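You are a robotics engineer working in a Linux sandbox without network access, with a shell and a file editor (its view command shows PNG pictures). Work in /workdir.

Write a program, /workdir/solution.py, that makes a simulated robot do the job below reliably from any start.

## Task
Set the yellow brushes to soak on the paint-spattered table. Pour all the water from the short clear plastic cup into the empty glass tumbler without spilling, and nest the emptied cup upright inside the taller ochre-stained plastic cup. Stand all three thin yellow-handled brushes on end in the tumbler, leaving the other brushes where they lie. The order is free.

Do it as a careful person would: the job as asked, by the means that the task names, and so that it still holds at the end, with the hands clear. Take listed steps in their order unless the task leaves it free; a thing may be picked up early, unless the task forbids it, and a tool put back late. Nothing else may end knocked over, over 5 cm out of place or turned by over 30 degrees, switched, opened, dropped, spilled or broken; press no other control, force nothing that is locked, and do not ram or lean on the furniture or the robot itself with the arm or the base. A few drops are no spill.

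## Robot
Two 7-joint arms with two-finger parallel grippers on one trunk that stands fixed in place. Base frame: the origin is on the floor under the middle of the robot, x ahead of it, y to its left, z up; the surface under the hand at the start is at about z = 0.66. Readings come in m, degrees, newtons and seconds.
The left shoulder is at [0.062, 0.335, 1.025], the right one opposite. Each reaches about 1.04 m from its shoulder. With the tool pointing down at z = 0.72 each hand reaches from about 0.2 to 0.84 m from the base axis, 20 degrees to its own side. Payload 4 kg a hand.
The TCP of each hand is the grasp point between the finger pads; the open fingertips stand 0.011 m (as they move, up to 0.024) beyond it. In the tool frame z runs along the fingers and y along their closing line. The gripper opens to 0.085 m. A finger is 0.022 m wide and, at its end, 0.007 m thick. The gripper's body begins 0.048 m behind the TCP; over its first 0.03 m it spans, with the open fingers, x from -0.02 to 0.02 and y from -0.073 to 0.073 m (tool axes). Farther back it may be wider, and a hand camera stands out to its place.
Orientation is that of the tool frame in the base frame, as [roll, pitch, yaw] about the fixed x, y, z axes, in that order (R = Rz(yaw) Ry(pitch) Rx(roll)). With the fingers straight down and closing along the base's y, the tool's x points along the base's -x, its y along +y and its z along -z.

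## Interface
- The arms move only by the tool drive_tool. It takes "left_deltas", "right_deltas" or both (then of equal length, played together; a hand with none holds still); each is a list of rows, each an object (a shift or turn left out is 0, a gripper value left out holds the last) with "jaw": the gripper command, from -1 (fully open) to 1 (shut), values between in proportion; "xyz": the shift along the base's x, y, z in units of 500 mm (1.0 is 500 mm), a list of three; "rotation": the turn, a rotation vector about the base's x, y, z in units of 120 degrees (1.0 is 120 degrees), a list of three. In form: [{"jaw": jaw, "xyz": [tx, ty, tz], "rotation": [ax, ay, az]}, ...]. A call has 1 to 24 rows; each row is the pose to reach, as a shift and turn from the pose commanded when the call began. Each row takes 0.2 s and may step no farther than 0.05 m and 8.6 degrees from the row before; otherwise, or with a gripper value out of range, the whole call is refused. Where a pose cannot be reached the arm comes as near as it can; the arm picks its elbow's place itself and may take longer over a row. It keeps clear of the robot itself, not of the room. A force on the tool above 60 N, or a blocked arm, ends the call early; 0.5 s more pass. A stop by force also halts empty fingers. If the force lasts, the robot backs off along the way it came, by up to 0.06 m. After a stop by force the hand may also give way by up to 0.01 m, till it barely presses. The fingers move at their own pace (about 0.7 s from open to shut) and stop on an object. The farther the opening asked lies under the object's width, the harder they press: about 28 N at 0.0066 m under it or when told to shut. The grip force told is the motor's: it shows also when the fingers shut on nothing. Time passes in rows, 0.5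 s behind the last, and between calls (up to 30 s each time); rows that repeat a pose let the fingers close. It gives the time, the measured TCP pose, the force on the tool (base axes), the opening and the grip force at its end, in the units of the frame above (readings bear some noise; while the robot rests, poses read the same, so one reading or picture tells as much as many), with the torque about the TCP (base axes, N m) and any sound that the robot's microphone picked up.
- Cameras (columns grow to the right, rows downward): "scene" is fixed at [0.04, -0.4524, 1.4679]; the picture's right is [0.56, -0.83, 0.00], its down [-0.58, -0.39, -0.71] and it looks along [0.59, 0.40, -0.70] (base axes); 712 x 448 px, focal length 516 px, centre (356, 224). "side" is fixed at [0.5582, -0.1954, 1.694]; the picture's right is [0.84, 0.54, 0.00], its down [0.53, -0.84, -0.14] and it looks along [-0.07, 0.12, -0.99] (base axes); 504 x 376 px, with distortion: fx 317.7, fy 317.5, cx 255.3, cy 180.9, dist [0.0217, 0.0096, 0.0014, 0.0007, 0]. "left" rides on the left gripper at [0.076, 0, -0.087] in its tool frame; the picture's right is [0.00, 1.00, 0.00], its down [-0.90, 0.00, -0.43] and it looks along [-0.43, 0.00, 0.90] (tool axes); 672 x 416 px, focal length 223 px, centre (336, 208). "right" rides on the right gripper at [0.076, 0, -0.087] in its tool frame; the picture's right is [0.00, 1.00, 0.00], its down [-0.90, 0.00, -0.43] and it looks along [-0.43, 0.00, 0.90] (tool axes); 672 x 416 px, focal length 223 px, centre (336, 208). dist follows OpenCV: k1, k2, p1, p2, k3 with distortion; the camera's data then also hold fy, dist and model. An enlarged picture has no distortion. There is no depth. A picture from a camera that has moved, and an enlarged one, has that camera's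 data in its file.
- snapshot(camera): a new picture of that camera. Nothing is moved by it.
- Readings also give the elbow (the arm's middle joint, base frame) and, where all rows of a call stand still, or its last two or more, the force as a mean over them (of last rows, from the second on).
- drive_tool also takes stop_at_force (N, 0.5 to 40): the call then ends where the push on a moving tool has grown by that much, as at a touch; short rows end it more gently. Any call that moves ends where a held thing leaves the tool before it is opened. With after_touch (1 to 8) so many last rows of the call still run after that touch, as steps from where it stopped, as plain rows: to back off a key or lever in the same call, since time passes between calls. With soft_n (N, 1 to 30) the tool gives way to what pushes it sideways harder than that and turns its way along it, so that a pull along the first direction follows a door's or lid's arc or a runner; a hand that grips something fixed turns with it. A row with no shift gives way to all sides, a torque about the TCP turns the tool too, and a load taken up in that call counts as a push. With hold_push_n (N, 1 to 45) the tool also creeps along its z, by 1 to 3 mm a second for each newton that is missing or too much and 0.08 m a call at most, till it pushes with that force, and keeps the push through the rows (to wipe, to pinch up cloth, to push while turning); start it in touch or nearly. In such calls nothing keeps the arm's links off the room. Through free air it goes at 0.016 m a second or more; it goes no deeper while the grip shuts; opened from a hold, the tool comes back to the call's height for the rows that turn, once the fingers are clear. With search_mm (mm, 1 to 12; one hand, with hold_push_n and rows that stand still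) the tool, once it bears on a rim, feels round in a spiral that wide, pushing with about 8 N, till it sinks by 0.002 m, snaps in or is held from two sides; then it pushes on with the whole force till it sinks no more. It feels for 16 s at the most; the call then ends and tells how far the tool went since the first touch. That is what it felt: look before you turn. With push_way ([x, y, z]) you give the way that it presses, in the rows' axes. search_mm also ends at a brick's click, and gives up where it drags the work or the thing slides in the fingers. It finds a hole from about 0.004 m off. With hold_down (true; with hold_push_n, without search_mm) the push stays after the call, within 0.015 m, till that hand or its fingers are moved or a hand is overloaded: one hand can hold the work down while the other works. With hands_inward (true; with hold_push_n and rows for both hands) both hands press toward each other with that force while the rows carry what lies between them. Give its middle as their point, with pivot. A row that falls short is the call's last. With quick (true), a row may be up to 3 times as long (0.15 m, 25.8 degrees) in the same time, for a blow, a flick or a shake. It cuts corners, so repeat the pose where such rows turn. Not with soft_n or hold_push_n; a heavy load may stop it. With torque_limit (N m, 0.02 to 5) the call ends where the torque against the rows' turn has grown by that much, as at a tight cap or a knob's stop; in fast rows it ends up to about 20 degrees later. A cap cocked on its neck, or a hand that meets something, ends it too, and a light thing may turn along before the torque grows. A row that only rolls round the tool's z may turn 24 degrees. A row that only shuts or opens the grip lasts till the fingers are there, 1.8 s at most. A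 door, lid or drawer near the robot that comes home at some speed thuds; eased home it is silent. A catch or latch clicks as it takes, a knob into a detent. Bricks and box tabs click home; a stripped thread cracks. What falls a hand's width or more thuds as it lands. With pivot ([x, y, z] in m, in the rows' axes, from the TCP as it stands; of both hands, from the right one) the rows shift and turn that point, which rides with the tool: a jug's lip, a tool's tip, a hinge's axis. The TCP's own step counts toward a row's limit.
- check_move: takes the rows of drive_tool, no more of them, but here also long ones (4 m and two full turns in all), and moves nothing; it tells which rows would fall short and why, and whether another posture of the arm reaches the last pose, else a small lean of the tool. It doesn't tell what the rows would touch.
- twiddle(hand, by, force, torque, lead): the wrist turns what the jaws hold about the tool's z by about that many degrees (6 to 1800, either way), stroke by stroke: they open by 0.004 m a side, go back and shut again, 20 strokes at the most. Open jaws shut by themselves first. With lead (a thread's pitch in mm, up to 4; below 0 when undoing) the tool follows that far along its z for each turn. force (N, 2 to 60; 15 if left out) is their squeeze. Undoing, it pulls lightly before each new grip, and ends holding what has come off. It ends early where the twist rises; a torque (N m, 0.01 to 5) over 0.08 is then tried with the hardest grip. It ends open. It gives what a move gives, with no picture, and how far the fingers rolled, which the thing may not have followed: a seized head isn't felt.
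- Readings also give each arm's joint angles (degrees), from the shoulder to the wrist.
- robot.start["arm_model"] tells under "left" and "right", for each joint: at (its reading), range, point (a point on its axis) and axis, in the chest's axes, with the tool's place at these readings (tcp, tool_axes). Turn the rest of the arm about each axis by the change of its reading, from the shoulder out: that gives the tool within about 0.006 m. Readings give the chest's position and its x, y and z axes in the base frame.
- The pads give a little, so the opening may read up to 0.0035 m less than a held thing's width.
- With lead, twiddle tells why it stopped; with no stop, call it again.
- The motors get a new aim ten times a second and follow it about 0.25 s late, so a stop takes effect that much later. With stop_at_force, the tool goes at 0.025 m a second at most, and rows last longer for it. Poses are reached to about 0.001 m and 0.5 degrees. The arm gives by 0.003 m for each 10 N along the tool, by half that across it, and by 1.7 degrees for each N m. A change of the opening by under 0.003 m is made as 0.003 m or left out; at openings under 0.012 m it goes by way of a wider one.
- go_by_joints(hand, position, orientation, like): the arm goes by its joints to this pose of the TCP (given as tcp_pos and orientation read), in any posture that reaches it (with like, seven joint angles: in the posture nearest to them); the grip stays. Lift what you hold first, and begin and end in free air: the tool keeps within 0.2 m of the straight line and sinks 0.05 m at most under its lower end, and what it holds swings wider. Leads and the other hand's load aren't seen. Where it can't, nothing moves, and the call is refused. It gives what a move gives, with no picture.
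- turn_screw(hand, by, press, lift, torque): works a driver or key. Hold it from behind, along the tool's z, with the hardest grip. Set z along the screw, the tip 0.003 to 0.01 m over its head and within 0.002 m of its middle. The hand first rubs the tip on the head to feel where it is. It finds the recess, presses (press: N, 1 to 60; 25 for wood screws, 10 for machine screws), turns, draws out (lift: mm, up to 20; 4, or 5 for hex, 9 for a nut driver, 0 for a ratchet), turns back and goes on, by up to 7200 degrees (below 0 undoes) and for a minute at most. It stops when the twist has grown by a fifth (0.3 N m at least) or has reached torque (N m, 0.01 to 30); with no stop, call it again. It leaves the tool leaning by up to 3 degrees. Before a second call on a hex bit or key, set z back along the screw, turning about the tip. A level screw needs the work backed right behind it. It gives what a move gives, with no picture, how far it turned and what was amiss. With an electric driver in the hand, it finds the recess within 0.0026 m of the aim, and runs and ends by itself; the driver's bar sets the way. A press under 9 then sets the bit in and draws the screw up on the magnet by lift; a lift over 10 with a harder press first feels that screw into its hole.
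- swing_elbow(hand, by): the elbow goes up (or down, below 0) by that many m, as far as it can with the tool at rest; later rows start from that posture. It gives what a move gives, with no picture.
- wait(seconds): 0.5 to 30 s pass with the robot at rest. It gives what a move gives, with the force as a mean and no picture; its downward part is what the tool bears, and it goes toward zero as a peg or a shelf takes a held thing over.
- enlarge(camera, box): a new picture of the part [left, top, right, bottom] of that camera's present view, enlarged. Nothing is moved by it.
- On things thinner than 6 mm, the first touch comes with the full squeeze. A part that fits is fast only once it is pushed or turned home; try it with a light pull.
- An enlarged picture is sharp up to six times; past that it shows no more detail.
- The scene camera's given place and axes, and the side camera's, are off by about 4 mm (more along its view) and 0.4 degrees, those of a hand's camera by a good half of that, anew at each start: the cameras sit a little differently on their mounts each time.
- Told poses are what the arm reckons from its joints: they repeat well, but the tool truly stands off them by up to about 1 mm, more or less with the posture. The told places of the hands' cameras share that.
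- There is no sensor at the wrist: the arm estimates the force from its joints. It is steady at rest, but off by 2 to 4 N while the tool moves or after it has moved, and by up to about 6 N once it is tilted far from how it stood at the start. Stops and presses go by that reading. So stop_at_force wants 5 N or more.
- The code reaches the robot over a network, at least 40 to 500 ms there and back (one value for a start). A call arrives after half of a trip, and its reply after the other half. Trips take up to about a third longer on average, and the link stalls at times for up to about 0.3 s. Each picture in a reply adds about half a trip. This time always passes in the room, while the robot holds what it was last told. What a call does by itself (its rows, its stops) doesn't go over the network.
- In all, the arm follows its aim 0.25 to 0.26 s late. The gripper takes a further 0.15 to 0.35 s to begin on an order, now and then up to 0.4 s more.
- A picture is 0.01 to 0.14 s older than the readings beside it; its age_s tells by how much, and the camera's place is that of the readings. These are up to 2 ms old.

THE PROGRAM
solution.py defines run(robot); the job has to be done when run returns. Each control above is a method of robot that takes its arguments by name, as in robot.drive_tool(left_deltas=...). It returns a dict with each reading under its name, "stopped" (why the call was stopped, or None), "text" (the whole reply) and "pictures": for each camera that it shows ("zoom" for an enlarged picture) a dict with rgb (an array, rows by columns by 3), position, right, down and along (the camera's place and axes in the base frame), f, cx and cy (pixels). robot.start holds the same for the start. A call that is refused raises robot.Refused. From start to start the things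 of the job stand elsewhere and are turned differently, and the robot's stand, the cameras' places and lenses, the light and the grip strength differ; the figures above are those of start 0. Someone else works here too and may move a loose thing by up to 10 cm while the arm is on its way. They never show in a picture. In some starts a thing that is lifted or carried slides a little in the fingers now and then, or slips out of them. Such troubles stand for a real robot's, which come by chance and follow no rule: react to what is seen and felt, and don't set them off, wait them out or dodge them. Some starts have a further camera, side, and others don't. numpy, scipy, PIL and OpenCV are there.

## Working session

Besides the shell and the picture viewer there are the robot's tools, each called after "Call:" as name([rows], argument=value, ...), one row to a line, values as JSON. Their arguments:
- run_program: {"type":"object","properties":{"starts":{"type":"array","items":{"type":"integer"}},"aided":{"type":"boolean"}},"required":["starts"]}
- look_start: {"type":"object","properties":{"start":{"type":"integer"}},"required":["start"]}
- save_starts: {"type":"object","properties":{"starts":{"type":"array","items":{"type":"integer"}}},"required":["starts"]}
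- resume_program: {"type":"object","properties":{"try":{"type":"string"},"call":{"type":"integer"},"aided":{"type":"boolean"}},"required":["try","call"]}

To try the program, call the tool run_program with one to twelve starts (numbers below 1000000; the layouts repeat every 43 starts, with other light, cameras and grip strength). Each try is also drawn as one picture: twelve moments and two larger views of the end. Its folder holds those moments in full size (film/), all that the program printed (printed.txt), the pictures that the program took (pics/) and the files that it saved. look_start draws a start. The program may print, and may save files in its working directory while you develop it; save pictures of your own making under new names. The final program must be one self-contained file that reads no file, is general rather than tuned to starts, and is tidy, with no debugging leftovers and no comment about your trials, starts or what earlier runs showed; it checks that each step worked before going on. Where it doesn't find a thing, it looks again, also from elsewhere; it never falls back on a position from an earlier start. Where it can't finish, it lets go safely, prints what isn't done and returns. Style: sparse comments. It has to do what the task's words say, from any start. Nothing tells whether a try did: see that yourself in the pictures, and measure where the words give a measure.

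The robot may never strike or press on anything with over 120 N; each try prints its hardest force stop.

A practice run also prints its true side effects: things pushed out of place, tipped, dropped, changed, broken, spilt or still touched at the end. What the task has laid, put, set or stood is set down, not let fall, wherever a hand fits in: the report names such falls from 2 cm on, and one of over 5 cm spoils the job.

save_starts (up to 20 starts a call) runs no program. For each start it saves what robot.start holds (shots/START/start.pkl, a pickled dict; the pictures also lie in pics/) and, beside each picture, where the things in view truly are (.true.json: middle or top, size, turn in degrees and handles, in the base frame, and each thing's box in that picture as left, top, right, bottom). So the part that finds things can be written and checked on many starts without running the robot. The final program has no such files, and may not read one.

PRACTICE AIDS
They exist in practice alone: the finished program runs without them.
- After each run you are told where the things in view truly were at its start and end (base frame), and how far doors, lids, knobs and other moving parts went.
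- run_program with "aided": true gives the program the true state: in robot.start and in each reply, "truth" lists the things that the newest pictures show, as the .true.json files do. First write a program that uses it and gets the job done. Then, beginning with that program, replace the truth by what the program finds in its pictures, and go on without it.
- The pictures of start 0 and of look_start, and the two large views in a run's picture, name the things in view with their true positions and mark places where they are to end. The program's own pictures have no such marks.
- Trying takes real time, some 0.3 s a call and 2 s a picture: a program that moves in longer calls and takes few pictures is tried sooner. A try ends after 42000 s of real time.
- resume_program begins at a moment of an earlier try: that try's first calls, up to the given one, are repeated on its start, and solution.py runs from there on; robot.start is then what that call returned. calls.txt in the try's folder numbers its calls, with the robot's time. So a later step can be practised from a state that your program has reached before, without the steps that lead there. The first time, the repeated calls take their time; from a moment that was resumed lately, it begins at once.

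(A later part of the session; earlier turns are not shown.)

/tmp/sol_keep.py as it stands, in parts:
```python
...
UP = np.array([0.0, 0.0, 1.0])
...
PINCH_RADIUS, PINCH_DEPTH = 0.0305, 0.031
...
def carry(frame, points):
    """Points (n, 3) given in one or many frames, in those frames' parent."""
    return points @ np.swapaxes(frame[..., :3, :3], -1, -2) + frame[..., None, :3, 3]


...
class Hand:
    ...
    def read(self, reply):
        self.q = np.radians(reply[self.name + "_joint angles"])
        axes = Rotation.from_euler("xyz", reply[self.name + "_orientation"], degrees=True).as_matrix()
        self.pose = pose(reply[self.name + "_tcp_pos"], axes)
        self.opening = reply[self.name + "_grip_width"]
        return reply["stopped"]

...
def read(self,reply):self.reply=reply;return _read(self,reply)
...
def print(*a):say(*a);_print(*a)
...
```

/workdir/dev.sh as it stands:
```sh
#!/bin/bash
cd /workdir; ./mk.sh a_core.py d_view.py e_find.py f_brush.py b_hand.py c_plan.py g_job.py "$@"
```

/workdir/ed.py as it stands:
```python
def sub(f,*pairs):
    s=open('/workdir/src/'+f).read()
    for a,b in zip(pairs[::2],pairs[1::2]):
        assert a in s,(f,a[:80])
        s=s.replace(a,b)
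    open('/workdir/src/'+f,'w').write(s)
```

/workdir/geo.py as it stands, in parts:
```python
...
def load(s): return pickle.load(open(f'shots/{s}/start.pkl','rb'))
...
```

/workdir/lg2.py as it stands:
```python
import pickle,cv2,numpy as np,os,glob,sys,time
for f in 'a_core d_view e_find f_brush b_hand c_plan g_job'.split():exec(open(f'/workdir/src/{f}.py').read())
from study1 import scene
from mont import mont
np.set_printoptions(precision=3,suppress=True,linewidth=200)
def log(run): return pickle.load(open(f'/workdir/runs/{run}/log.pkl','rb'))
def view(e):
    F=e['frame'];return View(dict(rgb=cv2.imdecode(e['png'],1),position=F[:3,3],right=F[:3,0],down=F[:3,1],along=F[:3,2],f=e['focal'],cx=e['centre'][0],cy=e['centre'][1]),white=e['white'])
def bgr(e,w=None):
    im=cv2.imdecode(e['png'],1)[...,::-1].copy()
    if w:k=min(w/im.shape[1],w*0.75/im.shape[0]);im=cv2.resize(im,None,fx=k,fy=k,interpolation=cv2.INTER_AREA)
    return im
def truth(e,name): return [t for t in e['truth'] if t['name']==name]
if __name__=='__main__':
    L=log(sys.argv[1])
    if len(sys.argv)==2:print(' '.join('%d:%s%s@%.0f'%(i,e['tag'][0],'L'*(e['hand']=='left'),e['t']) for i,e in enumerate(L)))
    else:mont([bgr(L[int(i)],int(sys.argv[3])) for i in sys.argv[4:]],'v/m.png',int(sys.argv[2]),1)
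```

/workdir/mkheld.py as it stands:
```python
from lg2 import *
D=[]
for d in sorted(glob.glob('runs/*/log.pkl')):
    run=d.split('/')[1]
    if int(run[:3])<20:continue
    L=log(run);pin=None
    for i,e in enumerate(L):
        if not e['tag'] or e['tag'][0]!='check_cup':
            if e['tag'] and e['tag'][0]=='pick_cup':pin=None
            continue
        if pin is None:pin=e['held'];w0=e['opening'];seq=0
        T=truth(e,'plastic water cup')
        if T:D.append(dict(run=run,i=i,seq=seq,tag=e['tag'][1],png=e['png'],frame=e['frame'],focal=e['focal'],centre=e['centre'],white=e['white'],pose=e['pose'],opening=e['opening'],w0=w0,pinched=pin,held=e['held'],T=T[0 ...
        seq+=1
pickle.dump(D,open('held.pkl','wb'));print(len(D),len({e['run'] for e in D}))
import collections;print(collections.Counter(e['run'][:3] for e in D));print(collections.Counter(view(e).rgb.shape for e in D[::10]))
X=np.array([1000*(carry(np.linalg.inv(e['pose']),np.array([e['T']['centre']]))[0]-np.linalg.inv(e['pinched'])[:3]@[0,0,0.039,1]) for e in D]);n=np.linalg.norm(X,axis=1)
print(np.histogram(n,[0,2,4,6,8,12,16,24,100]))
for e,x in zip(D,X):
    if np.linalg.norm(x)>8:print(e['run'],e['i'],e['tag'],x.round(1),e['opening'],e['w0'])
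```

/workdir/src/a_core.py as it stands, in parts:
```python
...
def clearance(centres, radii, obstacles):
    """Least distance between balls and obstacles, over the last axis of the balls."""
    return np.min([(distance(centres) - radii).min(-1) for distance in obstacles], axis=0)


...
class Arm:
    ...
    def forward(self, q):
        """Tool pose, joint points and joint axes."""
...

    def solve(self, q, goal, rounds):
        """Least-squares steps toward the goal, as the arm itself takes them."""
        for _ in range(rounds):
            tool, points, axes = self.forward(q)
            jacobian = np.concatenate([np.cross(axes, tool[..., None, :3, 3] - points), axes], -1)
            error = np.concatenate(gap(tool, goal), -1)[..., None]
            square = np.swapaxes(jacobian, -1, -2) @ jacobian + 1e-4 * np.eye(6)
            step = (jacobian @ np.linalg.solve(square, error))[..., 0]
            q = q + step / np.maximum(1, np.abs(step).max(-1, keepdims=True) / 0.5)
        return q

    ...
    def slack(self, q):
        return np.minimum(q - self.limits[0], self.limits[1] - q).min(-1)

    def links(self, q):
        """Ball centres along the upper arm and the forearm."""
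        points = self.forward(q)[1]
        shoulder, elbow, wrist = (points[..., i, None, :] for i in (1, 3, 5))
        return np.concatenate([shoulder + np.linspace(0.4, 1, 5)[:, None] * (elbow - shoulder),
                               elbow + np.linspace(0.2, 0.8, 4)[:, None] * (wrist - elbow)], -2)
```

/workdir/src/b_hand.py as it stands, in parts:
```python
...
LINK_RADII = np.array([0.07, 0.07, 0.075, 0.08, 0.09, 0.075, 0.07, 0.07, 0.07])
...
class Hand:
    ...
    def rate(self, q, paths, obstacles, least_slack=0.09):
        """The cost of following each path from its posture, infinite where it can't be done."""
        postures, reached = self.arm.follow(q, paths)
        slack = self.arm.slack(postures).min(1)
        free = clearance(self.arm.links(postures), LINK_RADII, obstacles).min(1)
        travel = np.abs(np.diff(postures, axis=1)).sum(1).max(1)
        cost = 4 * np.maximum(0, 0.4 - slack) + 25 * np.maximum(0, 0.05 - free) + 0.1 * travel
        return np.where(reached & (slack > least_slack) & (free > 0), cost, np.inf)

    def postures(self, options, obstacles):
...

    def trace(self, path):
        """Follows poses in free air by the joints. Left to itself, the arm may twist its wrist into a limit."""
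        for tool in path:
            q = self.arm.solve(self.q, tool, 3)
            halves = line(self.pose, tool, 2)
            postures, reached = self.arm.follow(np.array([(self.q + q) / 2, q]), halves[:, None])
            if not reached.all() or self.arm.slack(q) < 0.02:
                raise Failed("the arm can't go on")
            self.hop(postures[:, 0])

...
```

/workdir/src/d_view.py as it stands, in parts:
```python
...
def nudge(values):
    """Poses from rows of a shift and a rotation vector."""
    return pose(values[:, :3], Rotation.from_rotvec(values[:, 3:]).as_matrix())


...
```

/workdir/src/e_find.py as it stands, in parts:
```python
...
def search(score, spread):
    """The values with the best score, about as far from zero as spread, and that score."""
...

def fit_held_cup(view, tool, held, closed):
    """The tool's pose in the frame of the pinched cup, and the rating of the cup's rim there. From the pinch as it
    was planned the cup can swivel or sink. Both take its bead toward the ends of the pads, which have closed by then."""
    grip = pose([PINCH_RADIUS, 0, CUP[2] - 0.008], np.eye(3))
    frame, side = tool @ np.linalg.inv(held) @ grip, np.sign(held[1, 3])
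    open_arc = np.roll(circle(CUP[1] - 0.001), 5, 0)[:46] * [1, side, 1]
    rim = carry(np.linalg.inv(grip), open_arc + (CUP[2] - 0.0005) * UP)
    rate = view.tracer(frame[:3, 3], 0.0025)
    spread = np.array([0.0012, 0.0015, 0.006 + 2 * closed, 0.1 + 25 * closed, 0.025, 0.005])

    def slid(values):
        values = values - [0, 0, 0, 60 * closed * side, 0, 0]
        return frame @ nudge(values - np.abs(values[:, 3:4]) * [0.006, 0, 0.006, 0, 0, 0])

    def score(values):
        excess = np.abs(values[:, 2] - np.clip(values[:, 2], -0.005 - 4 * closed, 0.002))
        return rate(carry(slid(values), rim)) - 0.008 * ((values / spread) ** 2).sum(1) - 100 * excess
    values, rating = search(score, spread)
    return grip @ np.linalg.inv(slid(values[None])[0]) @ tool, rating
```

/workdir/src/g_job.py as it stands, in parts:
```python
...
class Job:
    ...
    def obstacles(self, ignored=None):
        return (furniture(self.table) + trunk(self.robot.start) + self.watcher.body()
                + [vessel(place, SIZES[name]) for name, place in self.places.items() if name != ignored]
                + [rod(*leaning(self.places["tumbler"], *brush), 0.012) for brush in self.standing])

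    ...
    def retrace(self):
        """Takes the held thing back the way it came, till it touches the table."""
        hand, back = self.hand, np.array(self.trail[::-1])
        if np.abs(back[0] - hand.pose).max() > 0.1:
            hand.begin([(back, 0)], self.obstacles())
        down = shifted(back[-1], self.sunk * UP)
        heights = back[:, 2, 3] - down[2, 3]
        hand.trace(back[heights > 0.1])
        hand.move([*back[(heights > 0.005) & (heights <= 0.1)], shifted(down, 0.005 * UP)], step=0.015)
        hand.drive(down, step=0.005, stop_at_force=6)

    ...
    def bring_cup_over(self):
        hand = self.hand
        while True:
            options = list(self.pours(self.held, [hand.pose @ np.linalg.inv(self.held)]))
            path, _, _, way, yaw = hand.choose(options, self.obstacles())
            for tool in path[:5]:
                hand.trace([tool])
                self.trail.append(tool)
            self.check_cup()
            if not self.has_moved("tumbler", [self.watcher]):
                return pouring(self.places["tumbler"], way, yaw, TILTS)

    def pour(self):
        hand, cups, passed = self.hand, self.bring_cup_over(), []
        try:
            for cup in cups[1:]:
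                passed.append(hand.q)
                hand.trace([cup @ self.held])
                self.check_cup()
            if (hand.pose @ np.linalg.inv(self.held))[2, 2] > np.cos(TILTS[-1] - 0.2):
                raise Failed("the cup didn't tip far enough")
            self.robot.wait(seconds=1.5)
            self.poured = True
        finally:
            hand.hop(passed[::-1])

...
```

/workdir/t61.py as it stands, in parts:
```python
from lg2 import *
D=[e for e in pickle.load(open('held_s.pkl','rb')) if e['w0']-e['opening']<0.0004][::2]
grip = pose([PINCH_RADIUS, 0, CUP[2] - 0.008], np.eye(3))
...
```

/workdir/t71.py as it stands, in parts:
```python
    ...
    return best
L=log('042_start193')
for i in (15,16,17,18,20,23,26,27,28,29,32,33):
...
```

```bash
cd /workdir && sed -i 's/if int(run\[:3\])<20:continue/if int(run[:3])<41:continue/; s/held.pkl/held2.pkl/; $d' mkheld.py && sed -i '$d' mkheld.py && python mkheld.py && cat > t72.py <<'EOF'
from lg2 import *
D=pickle.load(open('held_s.pkl','rb'))+[e for e in pickle.load(open('held2.pkl','rb')) if e['w0']-e['opening']>0.0008]
src=open('src/e_find.py').read();src=src[src.index('def fit_held_cup'):]
def variant(*subs):
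    s=src.replace('    values, rating = search','    global HOOK;HOOK=(score,slid,spread)\n    values, rating = search')
    for a,b in zip(subs[::2],subs[1::2]):assert a in s,a;s=s.replace(a,b)
    exec(s,globals());M=[]
    for e in D:
        h,q=fit_held_cup(view(e),e['pose'],e['pinched'],max(0,e['w0']-e['opening']));score,slid,spread=HOOK
        err=lambda z:np.linalg.norm(carry(slid(z),np.array([[-PINCH_RADIUS,0,0.039-0.07]]))[:,0]-e['T']['centre'],axis=1)
        e1=np.linalg.norm(carry(e['pose']@np.linalg.inv(h),0.039*UP[None])[0]-e['T']['centre'])
        qf=search(lambda z:score(z)-(err(z)<0.011),spread)[1] if q<0.56 else 0
        M.append([q-qf,1000*e1,q,qf])
    M=np.array(M);s=np.array([e['run']=='042_start193' for e in D])
    print(subs[1::2],'\n margin',np.sort(M[:,0])[:8].round(2),'err',np.percentile(M[~s,1],[50,90,99,100]).round(1),'193',M[s,1].round(0),M[s,2].min().round(2),'q',np.percentile(M[:,2],[0,5,50]).round(2),'far',M[:,3].max().round(2),[(D[i]['run'],D[i]['i']) for i in np.argsort(M[:,0])[:3]],flush=True)
SP='np.array([0.0012, 0.0015, 0.006 + 2 * closed, 0.1 + 25 * closed, 0.025, 0.005])'
CP='np.abs(values[:, 3:4]) * [0.006, 0, 0.006, 0, 0, 0]'
B='[0.0012, 0.0015, 0.006, 0.1, 0.025, 0.005] + closed * '
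V=[(SP,B+'np.array([0.5, 1.2, 2, 25, 0, 0])'),
(SP,B+'np.array([0.3, 0.8, 2, 25, 0, 0])',CP,CP+' + values[:, 2:3] * [0.15, 0.4 * side, 0, 0, 0, 0]'),
(SP,B+'np.array([0.5, 1.2, 2, 25, 0, 0])',CP,CP+' + values[:, 2:3] * [0.15, 0, 0, 0, 0, 0]'),
()]
for k in sys.argv[1:]:variant(*V[int(k)])
EOF
(timeout 570 python t72.py 0 2 > o1.txt & timeout 570 python t72.py 1 3 > o2.txt; wait); cat o1.txt o2.txt
```

```text
380 23
Counter({'042': 204, '041': 176})
Counter({(416, 672, 3): 38})
(array([276,  56,  15,   7,   9,   4,  13,   0]), array([  0,   2,   4,   6,   8,  12,  16,  24, 100]))
('[0.0012, 0.0015, 0.006, 0.1, 0.025, 0.005] + closed * np.array([0.5, 1.2, 2, 25, 0, 0])',) 
 margin [0.11 0.11 0.11 0.11 0.12 0.12 0.12 0.13] err [2.  3.3 4.6 5.6] 193 [2. 2. 4. 2. 2. 2. 2. 2. 2. 2. 2. 4. 4. 4. 4.] 0.57 q [0.39 0.49 0.57] far 0.44 [('034_start107', 44), ('039_start143', 33), ('041_start149', 32)]
('[0.0012, 0.0015, 0.006, 0.1, 0.025, 0.005] + closed * np.array([0.5, 1.2, 2, 25, 0, 0])', 'np.abs(values[:, 3:4]) * [0.006, 0, 0.006, 0, 0, 0] + values[:, 2:3] * [0.15, 0, 0, 0, 0, 0]') 
 margin [0.07 0.11 0.11 0.11 0.11 0.12 0.12 0.12] err [2.1 3.3 4.7 6.4] 193 [2. 1. 4. 3. 2. 1. 1. 2. 2. 2. 1. 4. 3. 4. 4.] 0.58 q [0.39 0.49 0.58] far 0.44 [('039_start149', 32), ('039_start149', 33), ('039_start140', 32)]
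('[0.0012, 0.0015, 0.006, 0.1, 0.025, 0.005] + closed * np.array([0.3, 0.8, 2, 25, 0, 0])', 'np.abs(values[:, 3:4]) * [0.006, 0, 0.006, 0, 0, 0] + values[:, 2:3] * [0.15, 0.4 * side, 0, 0, 0, 0]') 
 margin [0.11 0.11 0.11 0.13 0.14 0.14 0.14 0.15] err [2.  3.3 4.6 5.7] 193 [2. 1. 4. 3. 2. 1. 1. 2. 1. 2. 1. 3. 3. 3. 4.] 0.59 q [0.39 0.49 0.57] far 0.44 [('039_start149', 33), ('034_start107', 44), ('037_start111', 33)]
() 
 margin [-0.    0.    0.    0.01  0.01  0.02  0.02  0.03] err [2.  3.2 4.  5.7] 193 [ 3.  4.  6.  5.  4. 11.  9. 10.  9. 10. 10.  6. 11. 10. 12.] 0.46 q [0.39 0.48 0.56] far 0.5 [('042_start193', 33), ('042_start193', 29), ('042_start193', 32)]
```

```bash
cd /workdir && python - <<'EOF'
from ed import sub
sub('e_find.py','spread = np.array([0.0012, 0.0015, 0.006 + 2 * closed, 0.1 + 25 * closed, 0.025, 0.005])','spread = [0.0012, 0.0015, 0.006, 0.1, 0.025, 0.005] + closed * np.array([0.3, 0.8, 2, 25, 0, 0])',
'''        return frame @ nudge(values - np.abs(values[:, 3:4]) * [0.006, 0, 0.006, 0, 0, 0])''','''        rise, swivel = values[:, 2:3], np.abs(values[:, 3:4])
        return frame @ nudge(values + rise * [0.15, 0.4 * side, 0, 0, 0, 0] - swivel * [0.006, 0, 0.006, 0, 0, 0])''',
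'''From the pinch as it
    was planned the cup can swivel or sink. Both take its bead toward the ends of the pads, which have closed by then."""''','''
    The cup can swivel or sink. Either takes its bead toward the ends of the pads, which have closed by then."""''','there. \n','there.\n')
sub('a_core.py','''    def solve(self, q, goal, rounds):''','''    def motion(self, q):
        """Tool pose, and how each joint shifts and turns the tool."""
        tool, points, axes = self.forward(q)
        return tool, np.concatenate([np.cross(axes, tool[..., None, :3, 3] - points), axes], -1)

    def agility(self, q):
        """Small near a singular posture, where a slight change of the goal swings the arm far."""
        return np.linalg.svd(self.motion(q)[1], compute_uv=False)[..., -1]

    def solve(self, q, goal, rounds):''','''            tool, points, axes = self.forward(q)
            jacobian = np.concatenate([np.cross(axes, tool[..., None, :3, 3] - points), axes], -1)
''','''            tool, jacobian = self.motion(q)
''')
sub('b_hand.py','''        cost = 4 * np.maximum(0, 0.4 - slack) + 25 * np.maximum(0, 0.05 - free) + 0.1 * travel
''','''        cost = 4 * np.maximum(0, 0.4 - slack) + 25 * np.maximum(0, 0.05 - free) + 0.1 * travel
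        cost += 15 * np.maximum(0, 0.11 - self.arm.agility(postures).min(1)) * (paths.shape[1] > 1)
''','def trace(self, path):','def trace(self, path, obstacles):','''            if not reached.all() or self.arm.slack(q) < 0.02:''','''            free = clearance(self.arm.links(q), LINK_RADII, obstacles)
            if not reached.all() or self.arm.slack(q) < 0.02 or free < -0.005:''')
sub('g_job.py','hand.trace(back[heights > 0.1])','hand.trace(back[heights > 0.1], self.obstacles())','hand.trace([tool])','hand.trace([tool], self.obstacles())','hand.trace([cup @ self.held])','hand.trace([cup @ self.held], self.obstacles())')
EOF
sed -n '/^def fit_held/,$p' src/e_find.py; sed -n 60,100p sim.py
```

```text
def fit_held_cup(view, tool, held, closed):
    """The tool's pose in the frame of the pinched cup, and the rating of the cup's rim there.
    The cup can swivel or sink. Either takes its bead toward the ends of the pads, which have closed by then."""
    grip = pose([PINCH_RADIUS, 0, CUP[2] - 0.008], np.eye(3))
    frame, side = tool @ np.linalg.inv(held) @ grip, np.sign(held[1, 3])
    open_arc = np.roll(circle(CUP[1] - 0.001), 5, 0)[:46] * [1, side, 1]
    rim = carry(np.linalg.inv(grip), open_arc + (CUP[2] - 0.0005) * UP)
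    rate = view.tracer(frame[:3, 3], 0.0025)
    spread = [0.0012, 0.0015, 0.006, 0.1, 0.025, 0.005] + closed * np.array([0.3, 0.8, 2, 25, 0, 0])

    def slid(values):
        values = values - [0, 0, 0, 60 * closed * side, 0, 0]
        rise, swivel = values[:, 2:3], np.abs(values[:, 3:4])
        return frame @ nudge(values + rise * [0.15, 0.4 * side, 0, 0, 0, 0] - swivel * [0.006, 0, 0.006, 0, 0, 0])

    def score(values):
        excess = np.abs(values[:, 2] - np.clip(values[:, 2], -0.005 - 4 * closed, 0.002))
        return rate(carry(slid(values), rim)) - 0.008 * ((values / spread) ** 2).sum(1) - 100 * excess
    values, rating = search(score, spread)
    return grip @ np.linalg.inv(slid(values[None])[0]) @ tool, rating
            p=j.true[what]+rng.uniform(0.03,0.1)*heading(rng.uniform(0,7));l=(I@np.r_[p,1])[:3]
            obs=furniture(j.T)[1:]+[vessel(j.true[k],SIZES[k]) for k in j.true if k!=what]+[rod(*brush_ends(*b),0.003) for b in j.lying]
            if l[1]<-0.04 and swept(pose(p,np.eye(3)),vessel_balls(SIZES[what]),obs)>0.005:break
        j.true[what]=p;info=str(l[:2])
    if what=='brush':
        k=rng.integers(3);F,L=j.lying[k]
        while 1:
            H=shifted(F@level((L/2,0),rng.uniform(-0.5,0.5))@level((-L/2,0),0),rng.uniform(0.03,0.1)*heading(rng.uniform(0,7)));l=(I@H@[L/2,0,0,1])[:3]
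            obs=furniture(j.T)[1:]+[vessel(j.true[c],SIZES[c]) for c in j.true]+[rod(*brush_ends(*b),0.003) for b in j.lying if b[1]!=L]
            if l[1]<-0.02 and l[0]>0.02 and swept(H,rod_balls([0,0,0],[L,0,0],0.003,30),obs)>0.005:break
        j.lying[k]=(H,L);info=str(L)+str(l[:2])
    NOTE.clear();t=time.process_time()
    for step in(j.prepare,j.do_cup,j.do_brushes):
        try:step()
        except Failed as f:NOTE.append('STOPPED '+str(f))
    _print(n,what,info,'OK' if j.poured and j.nested and j.soaking else 'BAD',len(j.standing),' '.join(NOTE)[:200],'%.0fs'%(time.process_time()-t),j.views or '',flush=True)
if __name__=='__main__':
    for n in eval(sys.argv[2]):trial(n,sys.argv[1],np.random.default_rng(n+int(os.environ.get('SEED',0))))
```

```bash
cd /workdir && ls && cat dev.sh && wc -l src/*.py solution.py
```

```text
__pycache__
bd.py
dbg.py
dev.sh
ed.py
ev.py
fit0.pkl
fit1.pkl
geo.py
held.pkl
held2.pkl
held_s.pkl
kin.py
lg.py
lg2.py
mk.sh
mkheld.py
mock.py
mont.py
mv.py
o1.txt
o2.txt
ov.py
pics
r0.pkl
r1.pkl
runs
shots
show.py
sim.py
sm.py
solution.py
src
src_bak1
src_bak2
src_bak3
src_bak4
start0
study1.py
study2.py
study3.py
t1.py
t10.py
t11.py
t12.py
t13.py
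t14.py
t15.py
t16.py
t17.py
t18.py
t19.py
t2.py
t20.py
t21.py
t22.py
t23.py
t24.py
t25.py
t26.py
t27.py
t28.py
t29.py
t3.py
t30.py
t31.py
t32.py
t33.py
t34.py
t35.py
t36.py
t37.py
t38.py
t39.py
t4.py
t40.py
t41.py
t42.py
t5.py
t50.py
t51.py
t52.py
t53.py
t54.py
t55.py
t56.py
t57.py
t58.py
t59.py
t6.py
t60.py
t61.py
t62.py
t63.py
t64.py
t65.py
t66.py
t67.py
t68.py
t69.py
t7.py
t70.py
t71.py
t72.py
t8.py
t9.py
tab.py
v
#!/bin/bash
cd /workdir; ./mk.sh a_core.py d_view.py e_find.py f_brush.py b_hand.py c_plan.py g_job.py "$@"
   251 src/a_core.py
   234 src/b_hand.py
    60 src/c_plan.py
   163 src/d_view.py
    35 src/devlib.py
    85 src/e_find.py
   118 src/f_brush.py
   513 src/g_job.py
    63 src/x1.py
   181 src/x2.py
    10 src/x3.py
    72 src/z_dev.py
    26 src/z_pour.py
    22 src/z_test.py
    19 src/z_test2.py
    24 src/z_test3.py
    18 src/z_test4.py
  1485 solution.py
  3379 total
```

```bash
cd /workdir && cat src/a_core.py src/b_hand.py
```

```text
"""Pours the cup into the tumbler, nests the cup, and stands the yellow brushes in the water, bristles down.

All places come from the two hand cameras. Lengths are in metres, angles in radians, and poses are 4 x 4 matrices.
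"""
import itertools

import cv2
import numpy as np
from scipy import ndimage, optimize
from scipy.spatial.transform import Rotation

UP = np.array([0.0, 0.0, 1.0])
TABLE_Z = 0.66

# Vessels: foot radius, rim radius, height.
CUP = (0.025, 0.037, 0.078)
GLASS = (0.031, 0.035, 0.100)
OCHRE = (0.029, 0.042, 0.113)
GLASS_FLOOR = 0.009
OCHRE_RIM_Z = 0.852
TAPER = np.arctan((CUP[1] - CUP[0] - 0.003) / CUP[2])
TILTS = np.radians(np.linspace(0, 112, 9))

BRUSHES = 3
BRUSH_RADIUS = 0.003
HEAD = 0.045  # bristles and ferrule

OPEN, CUP_OPENING, BRUSH_OPENING = 0.085, 0.024, 0.02
PINCH_RADIUS, PINCH_DEPTH = 0.0305, 0.031


class Failed(Exception):
    """A step didn't work."""


# ---------------------------------------------------------------- poses

def unit(v):
    return v / (np.linalg.norm(v, axis=-1, keepdims=True) + 1e-12)


def heading(angle):
    return np.array([np.cos(angle), np.sin(angle), 0.0])


def turn(axis, angle):
    """Rotation matrices about a unit axis, for one angle or an array of them."""
    k = np.cross(np.eye(3), axis)
    angle = np.asarray(angle, float)[..., None, None]
    return np.eye(3) + np.sin(angle) * k + (1 - np.cos(angle)) * (k @ k)


def pose(point, axes):
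    point, axes = np.asarray(point, float), np.asarray(axes, float)
    out = np.zeros(np.broadcast_shapes(point.shape[:-1], axes.shape[:-2]) + (4, 4))
    out[..., :3, :3], out[..., :3, 3], out[..., 3, 3] = axes, point, 1
    return out


def aim(azimuth, pitch):
    """Tool axes that point along the azimuth, pitched down, with the camera uppermost."""
    return turn(UP, azimuth) @ turn([0, 1, 0], pitch) @ np.array([[0, 0, 1], [0, -1, 0], [1, 0, 0]])


def shifted(frame, by):
    out = frame.copy()
    out[..., :3, 3] += by
    return out


def carry(frame, points):
    """Points (n, 3) given in one or many frames, in those frames' parent."""
    return points @ np.swapaxes(frame[..., :3, :3], -1, -2) + frame[..., None, :3, 3]


def rotvec(matrix):
    return Rotation.from_matrix(matrix.reshape(-1, 3, 3)).as_rotvec().reshape(matrix.shape[:-1])


def gap(a, b):
    """Shift and rotation vector that lead from pose a to pose b."""
    return b[..., :3, 3] - a[..., :3, 3], rotvec(b[..., :3, :3] @ np.swapaxes(a[..., :3, :3], -1, -2))


def line(a, b, steps):
    """Poses on the straight way from a (left out) to b."""
    shift, spin = gap(a, b)
    t = np.arange(1, steps + 1)[:, None] / steps
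    return pose(a[:3, 3] + t * shift, Rotation.from_rotvec(t * spin).as_matrix() @ a[:3, :3])


# ---------------------------------------------------------------- shapes

def tip_depth(opening):
    """How far the fingertips stand beyond the TCP."""
    return 0.93 * np.sqrt(0.0572 ** 2 - (opening / 2 - 0.005) ** 2) - 0.029


def hand_balls(opening):
    """Balls (x, y, z, radius) that cover the hand and wrist, in the tool frame."""
    h, tip = opening / 2, tip_depth(opening)
    low, high = np.array([0, h + 0.018, tip - 0.052, 0.019]), np.array([0, 0.052 + 0.05 * h, -0.07 - 0.4 * h, 0.02])
    side = [(s * x, h + y, tip - z, r) for s in (-1, 1) for x, y, z, r in
            ((0.0075, 0.0035, 0.0035, 0.005), (0.007, 0.005, 0.015, 0.006), (0.005, 0.007, 0.029, 0.008))]
    side += [low, (low + high) / 2, high, (0, 0.018, -0.078, 0.028), (-0.042, 0.008, -0.1, 0.021),
             (-0.042, 0.008, -0.116, 0.021), (0.06, 0.025, -0.162, 0.034)]
    middle = [(0.079, 0, -0.103, 0.026), (0, 0, -0.108, 0.044), (0, 0, -0.14, 0.052), (0, 0, -0.18, 0.058),
              (0, 0, -0.22, 0.06), (0, 0, -0.26, 0.064), (0, 0, -0.31, 0.082)]
    return np.vstack([side, np.array(side) * [1, -1, 1, 1], middle])


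def vessel_balls(size):
    """Small balls over a vessel's wall; its frame lies at the middle of its foot."""
    foot, rim, height = size
    return np.array([(*((foot + t * (rim - foot) - 0.002) * heading(a)[:2]), 0.002 + t * (height - 0.004), 0.002)
                     for t in (0, 0.33, 0.67, 1) for a in np.arange(12) * np.pi / 6])


def rod_balls(a, b, radius, count):
    return np.c_[np.linspace(a, b, count), np.full(count, radius)]


def moved(frame, balls):
    return np.c_[carry(frame, balls[:, :3]), balls[:, 3]]


def box(frame, *bounds):
    bounds = np.reshape(bounds, (3, 2))
    middle, half = bounds.mean(1), np.diff(bounds)[:, 0] / 2

    def distance(p):
        d = np.abs((p - frame[:3, 3]) @ frame[:3, :3] - middle) - half
        return np.linalg.norm(np.maximum(d, 0), axis=-1) + np.minimum(d.max(-1), 0)
    return distance


def rod(a, b, radius):
    def distance(p):
        t = np.clip((p - a) @ (b - a) / ((b - a) @ (b - a)), 0, 1)
        return np.linalg.norm(p - a - t[..., None] * (b - a), axis=-1) - radius
    return distance


def vessel(foot_point, size):
    foot, rim, height = size

    def distance(p):
        p = p - foot_point
        out = np.hypot(p[..., 0], p[..., 1]) - foot - (rim - foot) * np.clip(p[..., 2] / height, 0, 1)
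        above = p[..., 2] - height
        return np.hypot(np.maximum(out, 0), np.maximum(above, 0)) + np.minimum(np.maximum(out, above), 0)
    return distance


def furniture(table):
    """Keep-out zones round the table. Its frame lies at the free corner: x runs along the
    front edge toward the easel, and y points away from the wall."""
    def at(*p):
        return carry(table, np.array([p]))[0]
    return [
        box(table, 0, 0.6, -0.48, 0, 0, TABLE_Z - 0.008),
        box(table, -0.005, 0.51, -0.48, -0.342, 0, 0.695),  # trays
        box(table, 0, 0.51, -0.48, -0.352, 0, 0.746),  # paint pots
        box(table, 0.286, 0.446, -0.44, -0.315, 0.739, 0.845),  # basket
        box(table, 0.256, 0.49, -0.455, -0.292, 0.842, 0.848),  # card
        rod(at(0.217, -0.34, 0.849), at(0.44, -0.39, 0.849), 0.005),  # brush on the card
        box(table, 0.365, 0.49, -0.145, 0.02, 0, 0.708),  # rag
        vessel(at(0.479, -0.145, TABLE_Z), (0.058, 0.058, 0.075)),  # mug
        box(table, -2, 2, -1, -0.479, 0, 3),  # wall
        box(table, -0.32, 0.19, -1, -0.44, 0.965, 3),  # panels
        box(table, 0.19, 1, -1, -0.433, 0.96, 3),
        box(table, 0.25, 1, -1, -0.433, 0.875, 3),
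        rod(at(-0.045, -0.235, 0.5), at(-0.094, -0.404, 1.19), 0.025),  # maulstick
        box(table, 0.53, 1, -1, 2, 0, 0.77),  # easel
        box(table, 0.55, 1, -0.125, 2, 0, 1.0),
        box(table, 0.59, 1, -0.125, 2, 0, 1.8),
        box(table, -2, -0.46, -1, 0.7, 0, 0.9),  # workbench
        box(table, -2, -0.55, -1, 0.1, 0, 1.6),
    ]


def clearance(centres, radii, obstacles):
    """Least distance between balls and obstacles, over the last axis of the balls."""
    return np.min([(distance(centres) - radii).min(-1) for distance in obstacles], axis=0)


def swept(poses, balls, obstacles):
    return clearance(carry(poses, balls[:, :3]), balls[:, 3], obstacles)


class Arm:
    """Kinematics for batches of postures."""

    def __init__(self, start, hand):
        model = start["arm_model"][hand]
        chest, origin = np.array(start["chest axes"]).T, np.array(start["chest position"])
        self.zero = np.radians(model["at"])
        self.limits = np.radians(model["range"]).T
        self.points = np.array(model["point"]) @ chest.T + origin
        self.axes = unit(np.array(model["axis"]) @ chest.T)
        tool_axes = Rotation.from_matrix(chest @ np.array(model["tool_axes"]).T).as_matrix()
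        self.tool = pose(chest @ model["tcp"] + origin, tool_axes)

    def forward(self, q):
        """Tool pose, joint points and joint axes."""
        frame, points, axes = pose(np.zeros(q.shape[:-1] + (3,)), np.eye(3)), [], []
        for i, (point, axis) in enumerate(zip(self.points, self.axes)):
            points.append(frame[..., :3, :3] @ point + frame[..., :3, 3])
            axes.append(frame[..., :3, :3] @ axis)
            spin = turn(axis, q[..., i] - self.zero[i])
            frame = frame @ pose(point - spin @ point, spin)
        return frame @ self.tool, np.stack(points, -2), np.stack(axes, -2)

    def motion(self, q):
        """Tool pose, and how each joint shifts and turns the tool."""
        tool, points, axes = self.forward(q)
        return tool, np.concatenate([np.cross(axes, tool[..., None, :3, 3] - points), axes], -1)

    def agility(self, q):
        """Small near a singular posture, where a slight change of the goal swings the arm far."""
        return np.linalg.svd(self.motion(q)[1], compute_uv=False)[..., -1]

    def solve(self, q, goal, rounds):
        """Least-squares steps toward the goal, as the arm itself takes them."""
        for _ in range(rounds):
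            tool, jacobian = self.motion(q)
            error = np.concatenate(gap(tool, goal), -1)[..., None]
            square = np.swapaxes(jacobian, -1, -2) @ jacobian + 1e-4 * np.eye(6)
            step = (jacobian @ np.linalg.solve(square, error))[..., 0]
            q = q + step / np.maximum(1, np.abs(step).max(-1, keepdims=True) / 0.5)
        return q

    def follow(self, q, paths):
        """Postures (n, steps, 7) along the paths, and whether each path is reached throughout."""
        postures = []
        for k in range(paths.shape[1]):
            q = self.solve(q, paths[:, k], 3)
            postures.append(q)
        postures = np.stack(postures, 1)
        shift, spin = gap(self.forward(postures)[0], paths)
        return postures, (np.abs(shift).max((1, 2)) < 0.001) & (np.abs(spin).max((1, 2)) < 0.01)

    def slack(self, q):
        return np.minimum(q - self.limits[0], self.limits[1] - q).min(-1)

    def links(self, q):
        """Ball centres along the upper arm and the forearm."""
        points = self.forward(q)[1]
        shoulder, elbow, wrist = (points[..., i, None, :] for i in (1, 3, 5))
        return np.concatenate([shoulder + np.linspace(0.4, 1, 5)[:, None] * (elbow - shoulder),
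                               elbow + np.linspace(0.2, 0.8, 4)[:, None] * (wrist - elbow)], -2)


# ---------------------------------------------------------------- moving

LINK_RADII = np.array([0.07, 0.07, 0.075, 0.08, 0.09, 0.075, 0.07, 0.07, 0.07])
SEED_RANGE = np.radians([[-50, 20, -60, 70, -110, -90, -170], [30, 55, 30, 120, 110, 90, 170]])
NO_BALLS = np.zeros((0, 4))


class Hand:
    """One arm: its readings, its plans and its moves."""

    def __init__(self, robot, name):
        self.robot, self.name = robot, name
        self.arm = Arm(robot.start, name)
        self.random = np.random.default_rng(1)
        self.load = NO_BALLS
        self.yard = None  # the space low over the table, where a load is best carried
        self.read(robot.start)
        self.plain = View(robot.start["pictures"][name])
        self.lens = np.linalg.inv(self.pose) @ self.plain.frame
        self.mount, self.white = np.eye(4), np.ones(3)

    def read(self, reply):
        self.q = np.radians(reply[self.name + "_joint angles"])
        axes = Rotation.from_euler("xyz", reply[self.name + "_orientation"], degrees=True).as_matrix()
        self.pose = pose(reply[self.name + "_tcp_pos"], axes)
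        self.opening = reply[self.name + "_grip_width"]
        return reply["stopped"]

    def look(self, points, zoom=4):
        """A view of these points, put together from enlarged pictures."""
        full = np.array(self.plain.grey.shape[::-1])
        tile = full // zoom
        pixels = self.plain.pixels(carry(self.plain.frame @ np.linalg.inv(self.pose @ self.lens), points))
        low, high = np.clip([pixels.min(0), pixels.max(0)], 0, full)
        counts = np.clip(np.ceil((high - low) / tile), 1, zoom).astype(int)
        corner = np.clip((low + high - counts * tile) / 2, 0, full - counts * tile).astype(int)
        rows = [[self.robot.enlarge(camera=self.name, box=(np.tile(corner + tile * (i, j), 2) + [0, 0, *tile]).tolist())
                 ["pictures"]["zoom"] for i in range(counts[0])] for j in range(counts[1])]
        rgb = np.vstack([np.hstack([picture["rgb"] for picture in row]) for row in rows])
        return View({**rows[0][0], "rgb": rgb}, self.mount, self.white)

    def body(self):
        """This arm as obstacles for the other one."""
        _, shoulder, _, elbow, _, wrist, _ = self.arm.forward(self.q)[1]
        flange, tcp = carry(self.pose, np.array([[0.02, 0, -0.15], [0, 0, -0.04]]))
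        return [rod(shoulder, elbow, 0.08), rod(elbow, wrist, 0.08), rod(wrist, flange, 0.08), rod(flange, tcp, 0.1)]

    def room(self, q, balls, obstacles):
        """Clearance of the hand and the links in these postures."""
        return np.minimum(swept(self.arm.forward(q)[0], balls, obstacles),
                          clearance(self.arm.links(q), LINK_RADII, obstacles))

    def straying(self, ways):
        """The mean distance of the load from the yard, on each way of postures."""
        if not len(self.load):
            return np.zeros(len(ways))
        middles = carry(self.arm.forward(ways)[0], self.load[None, :, :3].mean(1))[:, :, 0]
        return np.maximum(0, self.yard(middles)).mean(1)

    def rate(self, q, paths, obstacles, least_slack=0.09):
        """The cost of following each path from its posture, infinite where it can't be done."""
        postures, reached = self.arm.follow(q, paths)
        slack = self.arm.slack(postures).min(1)
        free = clearance(self.arm.links(postures), LINK_RADII, obstacles).min(1)
        travel = np.abs(np.diff(postures, axis=1)).sum(1).max(1)
        cost = 4 * np.maximum(0, 0.4 - slack) + 25 * np.maximum(0, 0.05 - free) + 0.1 * travel
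        cost += 15 * np.maximum(0, 0.11 - self.arm.agility(postures).min(1)) * (paths.shape[1] > 1)
        return np.where(reached & (slack > least_slack) & (free > 0), cost, np.inf)

    def postures(self, options, obstacles):
        """The options with postures from which their paths can be followed, the cheapest first."""
        if not options:
            return []
        seeds = 4 + 500 // len(options)
        paths, costs = (np.array([option[k] for option in options]) for k in (0, 1))
        index = np.repeat(np.arange(len(options)), seeds)
        q = self.random.uniform(*SEED_RANGE, (len(index), 7))
        toward = paths[index, 0, :2, 3] - self.arm.points[0, :2]
        q[:, 0] += np.arctan2(toward[:, 1], toward[:, 0])
        q[::seeds] = self.q
        q = (self.arm.solve(q, paths[index, 0], 25) + np.pi) % (2 * np.pi) - np.pi
        points = self.arm.forward(q)[1]
        usable = (self.arm.slack(q) > 0.09) & (points[:, 3, 2] > points[:, 1, 2] + 0.1) & (q[:, 1] > 0)
        index, q = index[usable], q[usable]
        if not len(index):
            return []
        cost = self.rate(q, paths[index], obstacles) + costs[index]
        cost += np.abs(q - self.q) @ [0.2, 0.2, 0.2, 0.1, 0.2, 0.2, 0.03]
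        cost += 20 * self.straying(np.linspace(self.q, q, 10, axis=1))
        return [(options[index[k]], q[k]) for k in np.argsort(cost) if np.isfinite(cost[k])]

    def route(self, goal, obstacles):
        """Postures to pass on the way to the goal posture, or None. Breeds random ways till one is clear."""
        balls = np.vstack([hand_balls(self.opening), self.load])
        ends = self.room(np.array([self.q, goal]), balls, obstacles) - 0.002
        ways = np.linspace(self.q, goal, 4)[None]
        for spread in (0.3, 0.5, 0.3, 0.3, 0.2, 0.2, 0.1, 0.1, 0):
            q = np.moveaxis(np.linspace(ways[:, :-1], ways[:, 1:], 14), 0, 2).reshape(len(ways), -1, 7)
            tcp = self.arm.forward(q)[0][..., :3, 3]
            away = np.linalg.norm(tcp[:, :, None] - tcp[:, None, [0, -1]], axis=-1)
            need = np.minimum(0.03, (ends + 0.15 * away).min(-1))
            lack = np.maximum(0, need - self.room(q, balls, obstacles)).sum(1)
            length = sum(np.linalg.norm(np.diff(x, axis=1), axis=-1).sum(1) for x in (tcp, 0.1 * q))
            stray = self.straying(q)
            order = np.argsort(length + 30 * stray + 20 * lack + 10 * (lack > 0))
            if not lack[order[0]] and (stray[order[0]] < 0.002 or not spread):
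                return ways[order[0], 1:] if len(ways) > 1 else [goal]
            ways = np.resize(ways[order[:5]], (80, 4, 7))
            ways[5:, 1:3] += spread * (self.random.normal(size=(75, 1, 7)) + self.random.normal(size=(75, 2, 7)) / 2)
            ways[:, 1:3] = np.clip(ways[:, 1:3], *self.arm.limits + [[0.05], [-0.05]])
        return None

    def travel(self, route):
        """Goes by the joints, in hops short enough to keep to the planned line. Tells whether it got there."""
        for goal in route:
            start = self.q
            hops = int(np.ceil((np.abs(goal - start) / [0.6, 0.6, 0.6, 0.6, 0.8, 0.8, 1.5]).max()))
            for k in range(1, hops + 1):
                q = start + (goal - start) * k / hops
                tool = self.arm.forward(q)[0]
                try:
                    stop = self.read(self.robot.go_by_joints(
                        hand=self.name, position=tool[:3, 3].tolist(), like=np.degrees(q).tolist(),
                        orientation=Rotation.from_matrix(tool[:3, :3]).as_euler("xyz", degrees=True).tolist()))
                except self.robot.Refused:
                    return False
                if stop:
                    raise Failed(stop)
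        return True

    def hop(self, postures):
        """Passes postures that lie close together, or at least their tool poses."""
        for q in postures:
            if not self.travel([q]):
                self.move(self.arm.forward(q)[0], step=0.015, spin=3)

    def trace(self, path, obstacles):
        """Follows poses in free air by the joints. Left to itself, the arm may twist its wrist into a limit."""
        for tool in path:
            q = self.arm.solve(self.q, tool, 3)
            halves = line(self.pose, tool, 2)
            postures, reached = self.arm.follow(np.array([(self.q + q) / 2, q]), halves[:, None])
            free = clearance(self.arm.links(q), LINK_RADII, obstacles)
            if not reached.all() or self.arm.slack(q) < 0.02 or free < -0.005:
                raise Failed("the arm can't go on")
            self.hop(postures[:, 0])

    def begin(self, options, obstacles):
        """Of options that begin with a tool path and a cost, gives the best, with the hand at its start."""
        tried = []
        for option, goal in self.postures(options, obstacles):
            if len(tried) < 8 and all(np.abs(goal - other).max() > 0.3 for other in tried):
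                tried.append(goal)
                route = self.route(goal, obstacles)
                if route is not None and self.travel(route) and self.reaches(option[0]):
                    return option
        raise Failed("no way for the arm")

    def choose(self, options, obstacles):
        """The best of such options whose path goes on from where the hand is."""
        if options:
            paths, costs = (np.array([option[k] for option in options]) for k in (0, 1))
            costs += self.rate(np.tile(self.q, (len(paths), 1)), paths, obstacles, 0.04)
            if np.isfinite(costs.min()):
                return options[np.argmin(costs)]
        raise Failed("no way for the arm from here")

    def gaze(self, eyes, costs, target, obstacles):
        """Takes the camera to one of these places, with the target clear of the fingers in its picture."""
        sight = self.lens @ pose(np.zeros(3), turn([1, 0, 0], 0.35))
        rolls = turn(UP, np.radians(range(0, 360, 30)))
        poses = np.concatenate([pose(eye, aim(np.arctan2(y, x), -np.arcsin(z)) @ rolls) @ np.linalg.inv(sight)
                                for eye, (x, y, z) in zip(eyes, unit(target - eyes))])
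        free = swept(poses, hand_balls(self.opening), obstacles) > 0.02
        self.begin(list(zip(poses[free, None], np.repeat(costs, len(rolls))[free])), obstacles)

    def rows(self, poses, **jaw):
        rows = [{"xyz": (shift / 0.5).tolist(), "rotation": (np.degrees(spin) / 120).tolist(), **jaw}
                for shift, spin in zip(*gap(self.pose, poses))]
        return {self.name + "_deltas": rows}

    def reaches(self, path):
        try:
            return len(path) < 2 or "fall short" not in self.robot.check_move(**self.rows(path))["text"]
        except self.robot.Refused:
            return False

    def send(self, rows, **extra):
        return self.read(self.robot.drive_tool(**rows, **extra))

    def drive(self, path, step=0.03, spin=6.0, **extra):
        """Follows the poses in eased rows of at most step metres and spin degrees. Tells why it stopped, if so."""
        path = np.concatenate([self.pose[None], np.reshape(path, (-1, 4, 4))])
        shifts, spins = gap(path[:-1], path[1:])
        lengths = np.maximum(np.linalg.norm(shifts, axis=1) / step, np.degrees(np.linalg.norm(spins, axis=1)) / spin)
        marks = np.r_[0, np.cumsum(lengths + 1e-9)]
        calls = int(np.ceil(marks[-1] / 21))
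        for part in range(calls):
            count = int(np.ceil(marks[-1] / calls)) + 2
            pace = np.minimum(3, np.minimum(np.arange(1, count + 1), np.arange(count, 0, -1)))
            along = (part + np.cumsum(pace) / pace.sum()) * marks[-1] / calls
            k = np.clip(np.searchsorted(marks, along) - 1, 0, len(lengths) - 1)
            t = ((along - marks[k]) / np.diff(marks)[k])[:, None]
            axes = Rotation.from_rotvec(t * spins[k]).as_matrix() @ path[k, :3, :3]
            poses = pose(path[k, :3, 3] + t * shifts[k], axes)
            stop = self.send(self.rows(poses), **extra)
            if stop or (np.linalg.norm(gap(self.pose, poses[-1]), axis=1) > (0.008, 0.06)).any():
                return stop or "the arm fell short"
        return None

    def move(self, path, **settings):
        stop = self.drive(path, **settings)
        if stop:
            raise Failed(stop)

    def grip(self, opening):
        self.send(self.rows(np.array([self.pose] * 3), jaw=1 - 2 * opening / OPEN))

    def shut(self):
        self.send(self.rows(self.pose[None], jaw=1))

    def holds(self):
        self.read(self.robot.wait(seconds=1))
        return self.opening > 0.0015


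def trunk(start):
    """The robot's stand, mast and shoulder posts as obstacles."""
    shoulders = [Arm(start, name).points[1] for name in ("left", "right")]
    return [box(np.eye(4), -0.12, 0.16, -0.48, 0.48, 0, 0.75),
            rod(np.array([-0.045, 0, 0.7]), np.array([-0.045, 0, 1.7]), 0.05),
            *(rod(shoulder * [1, 1, 0], shoulder, 0.06) for shoulder in shoulders)]
```

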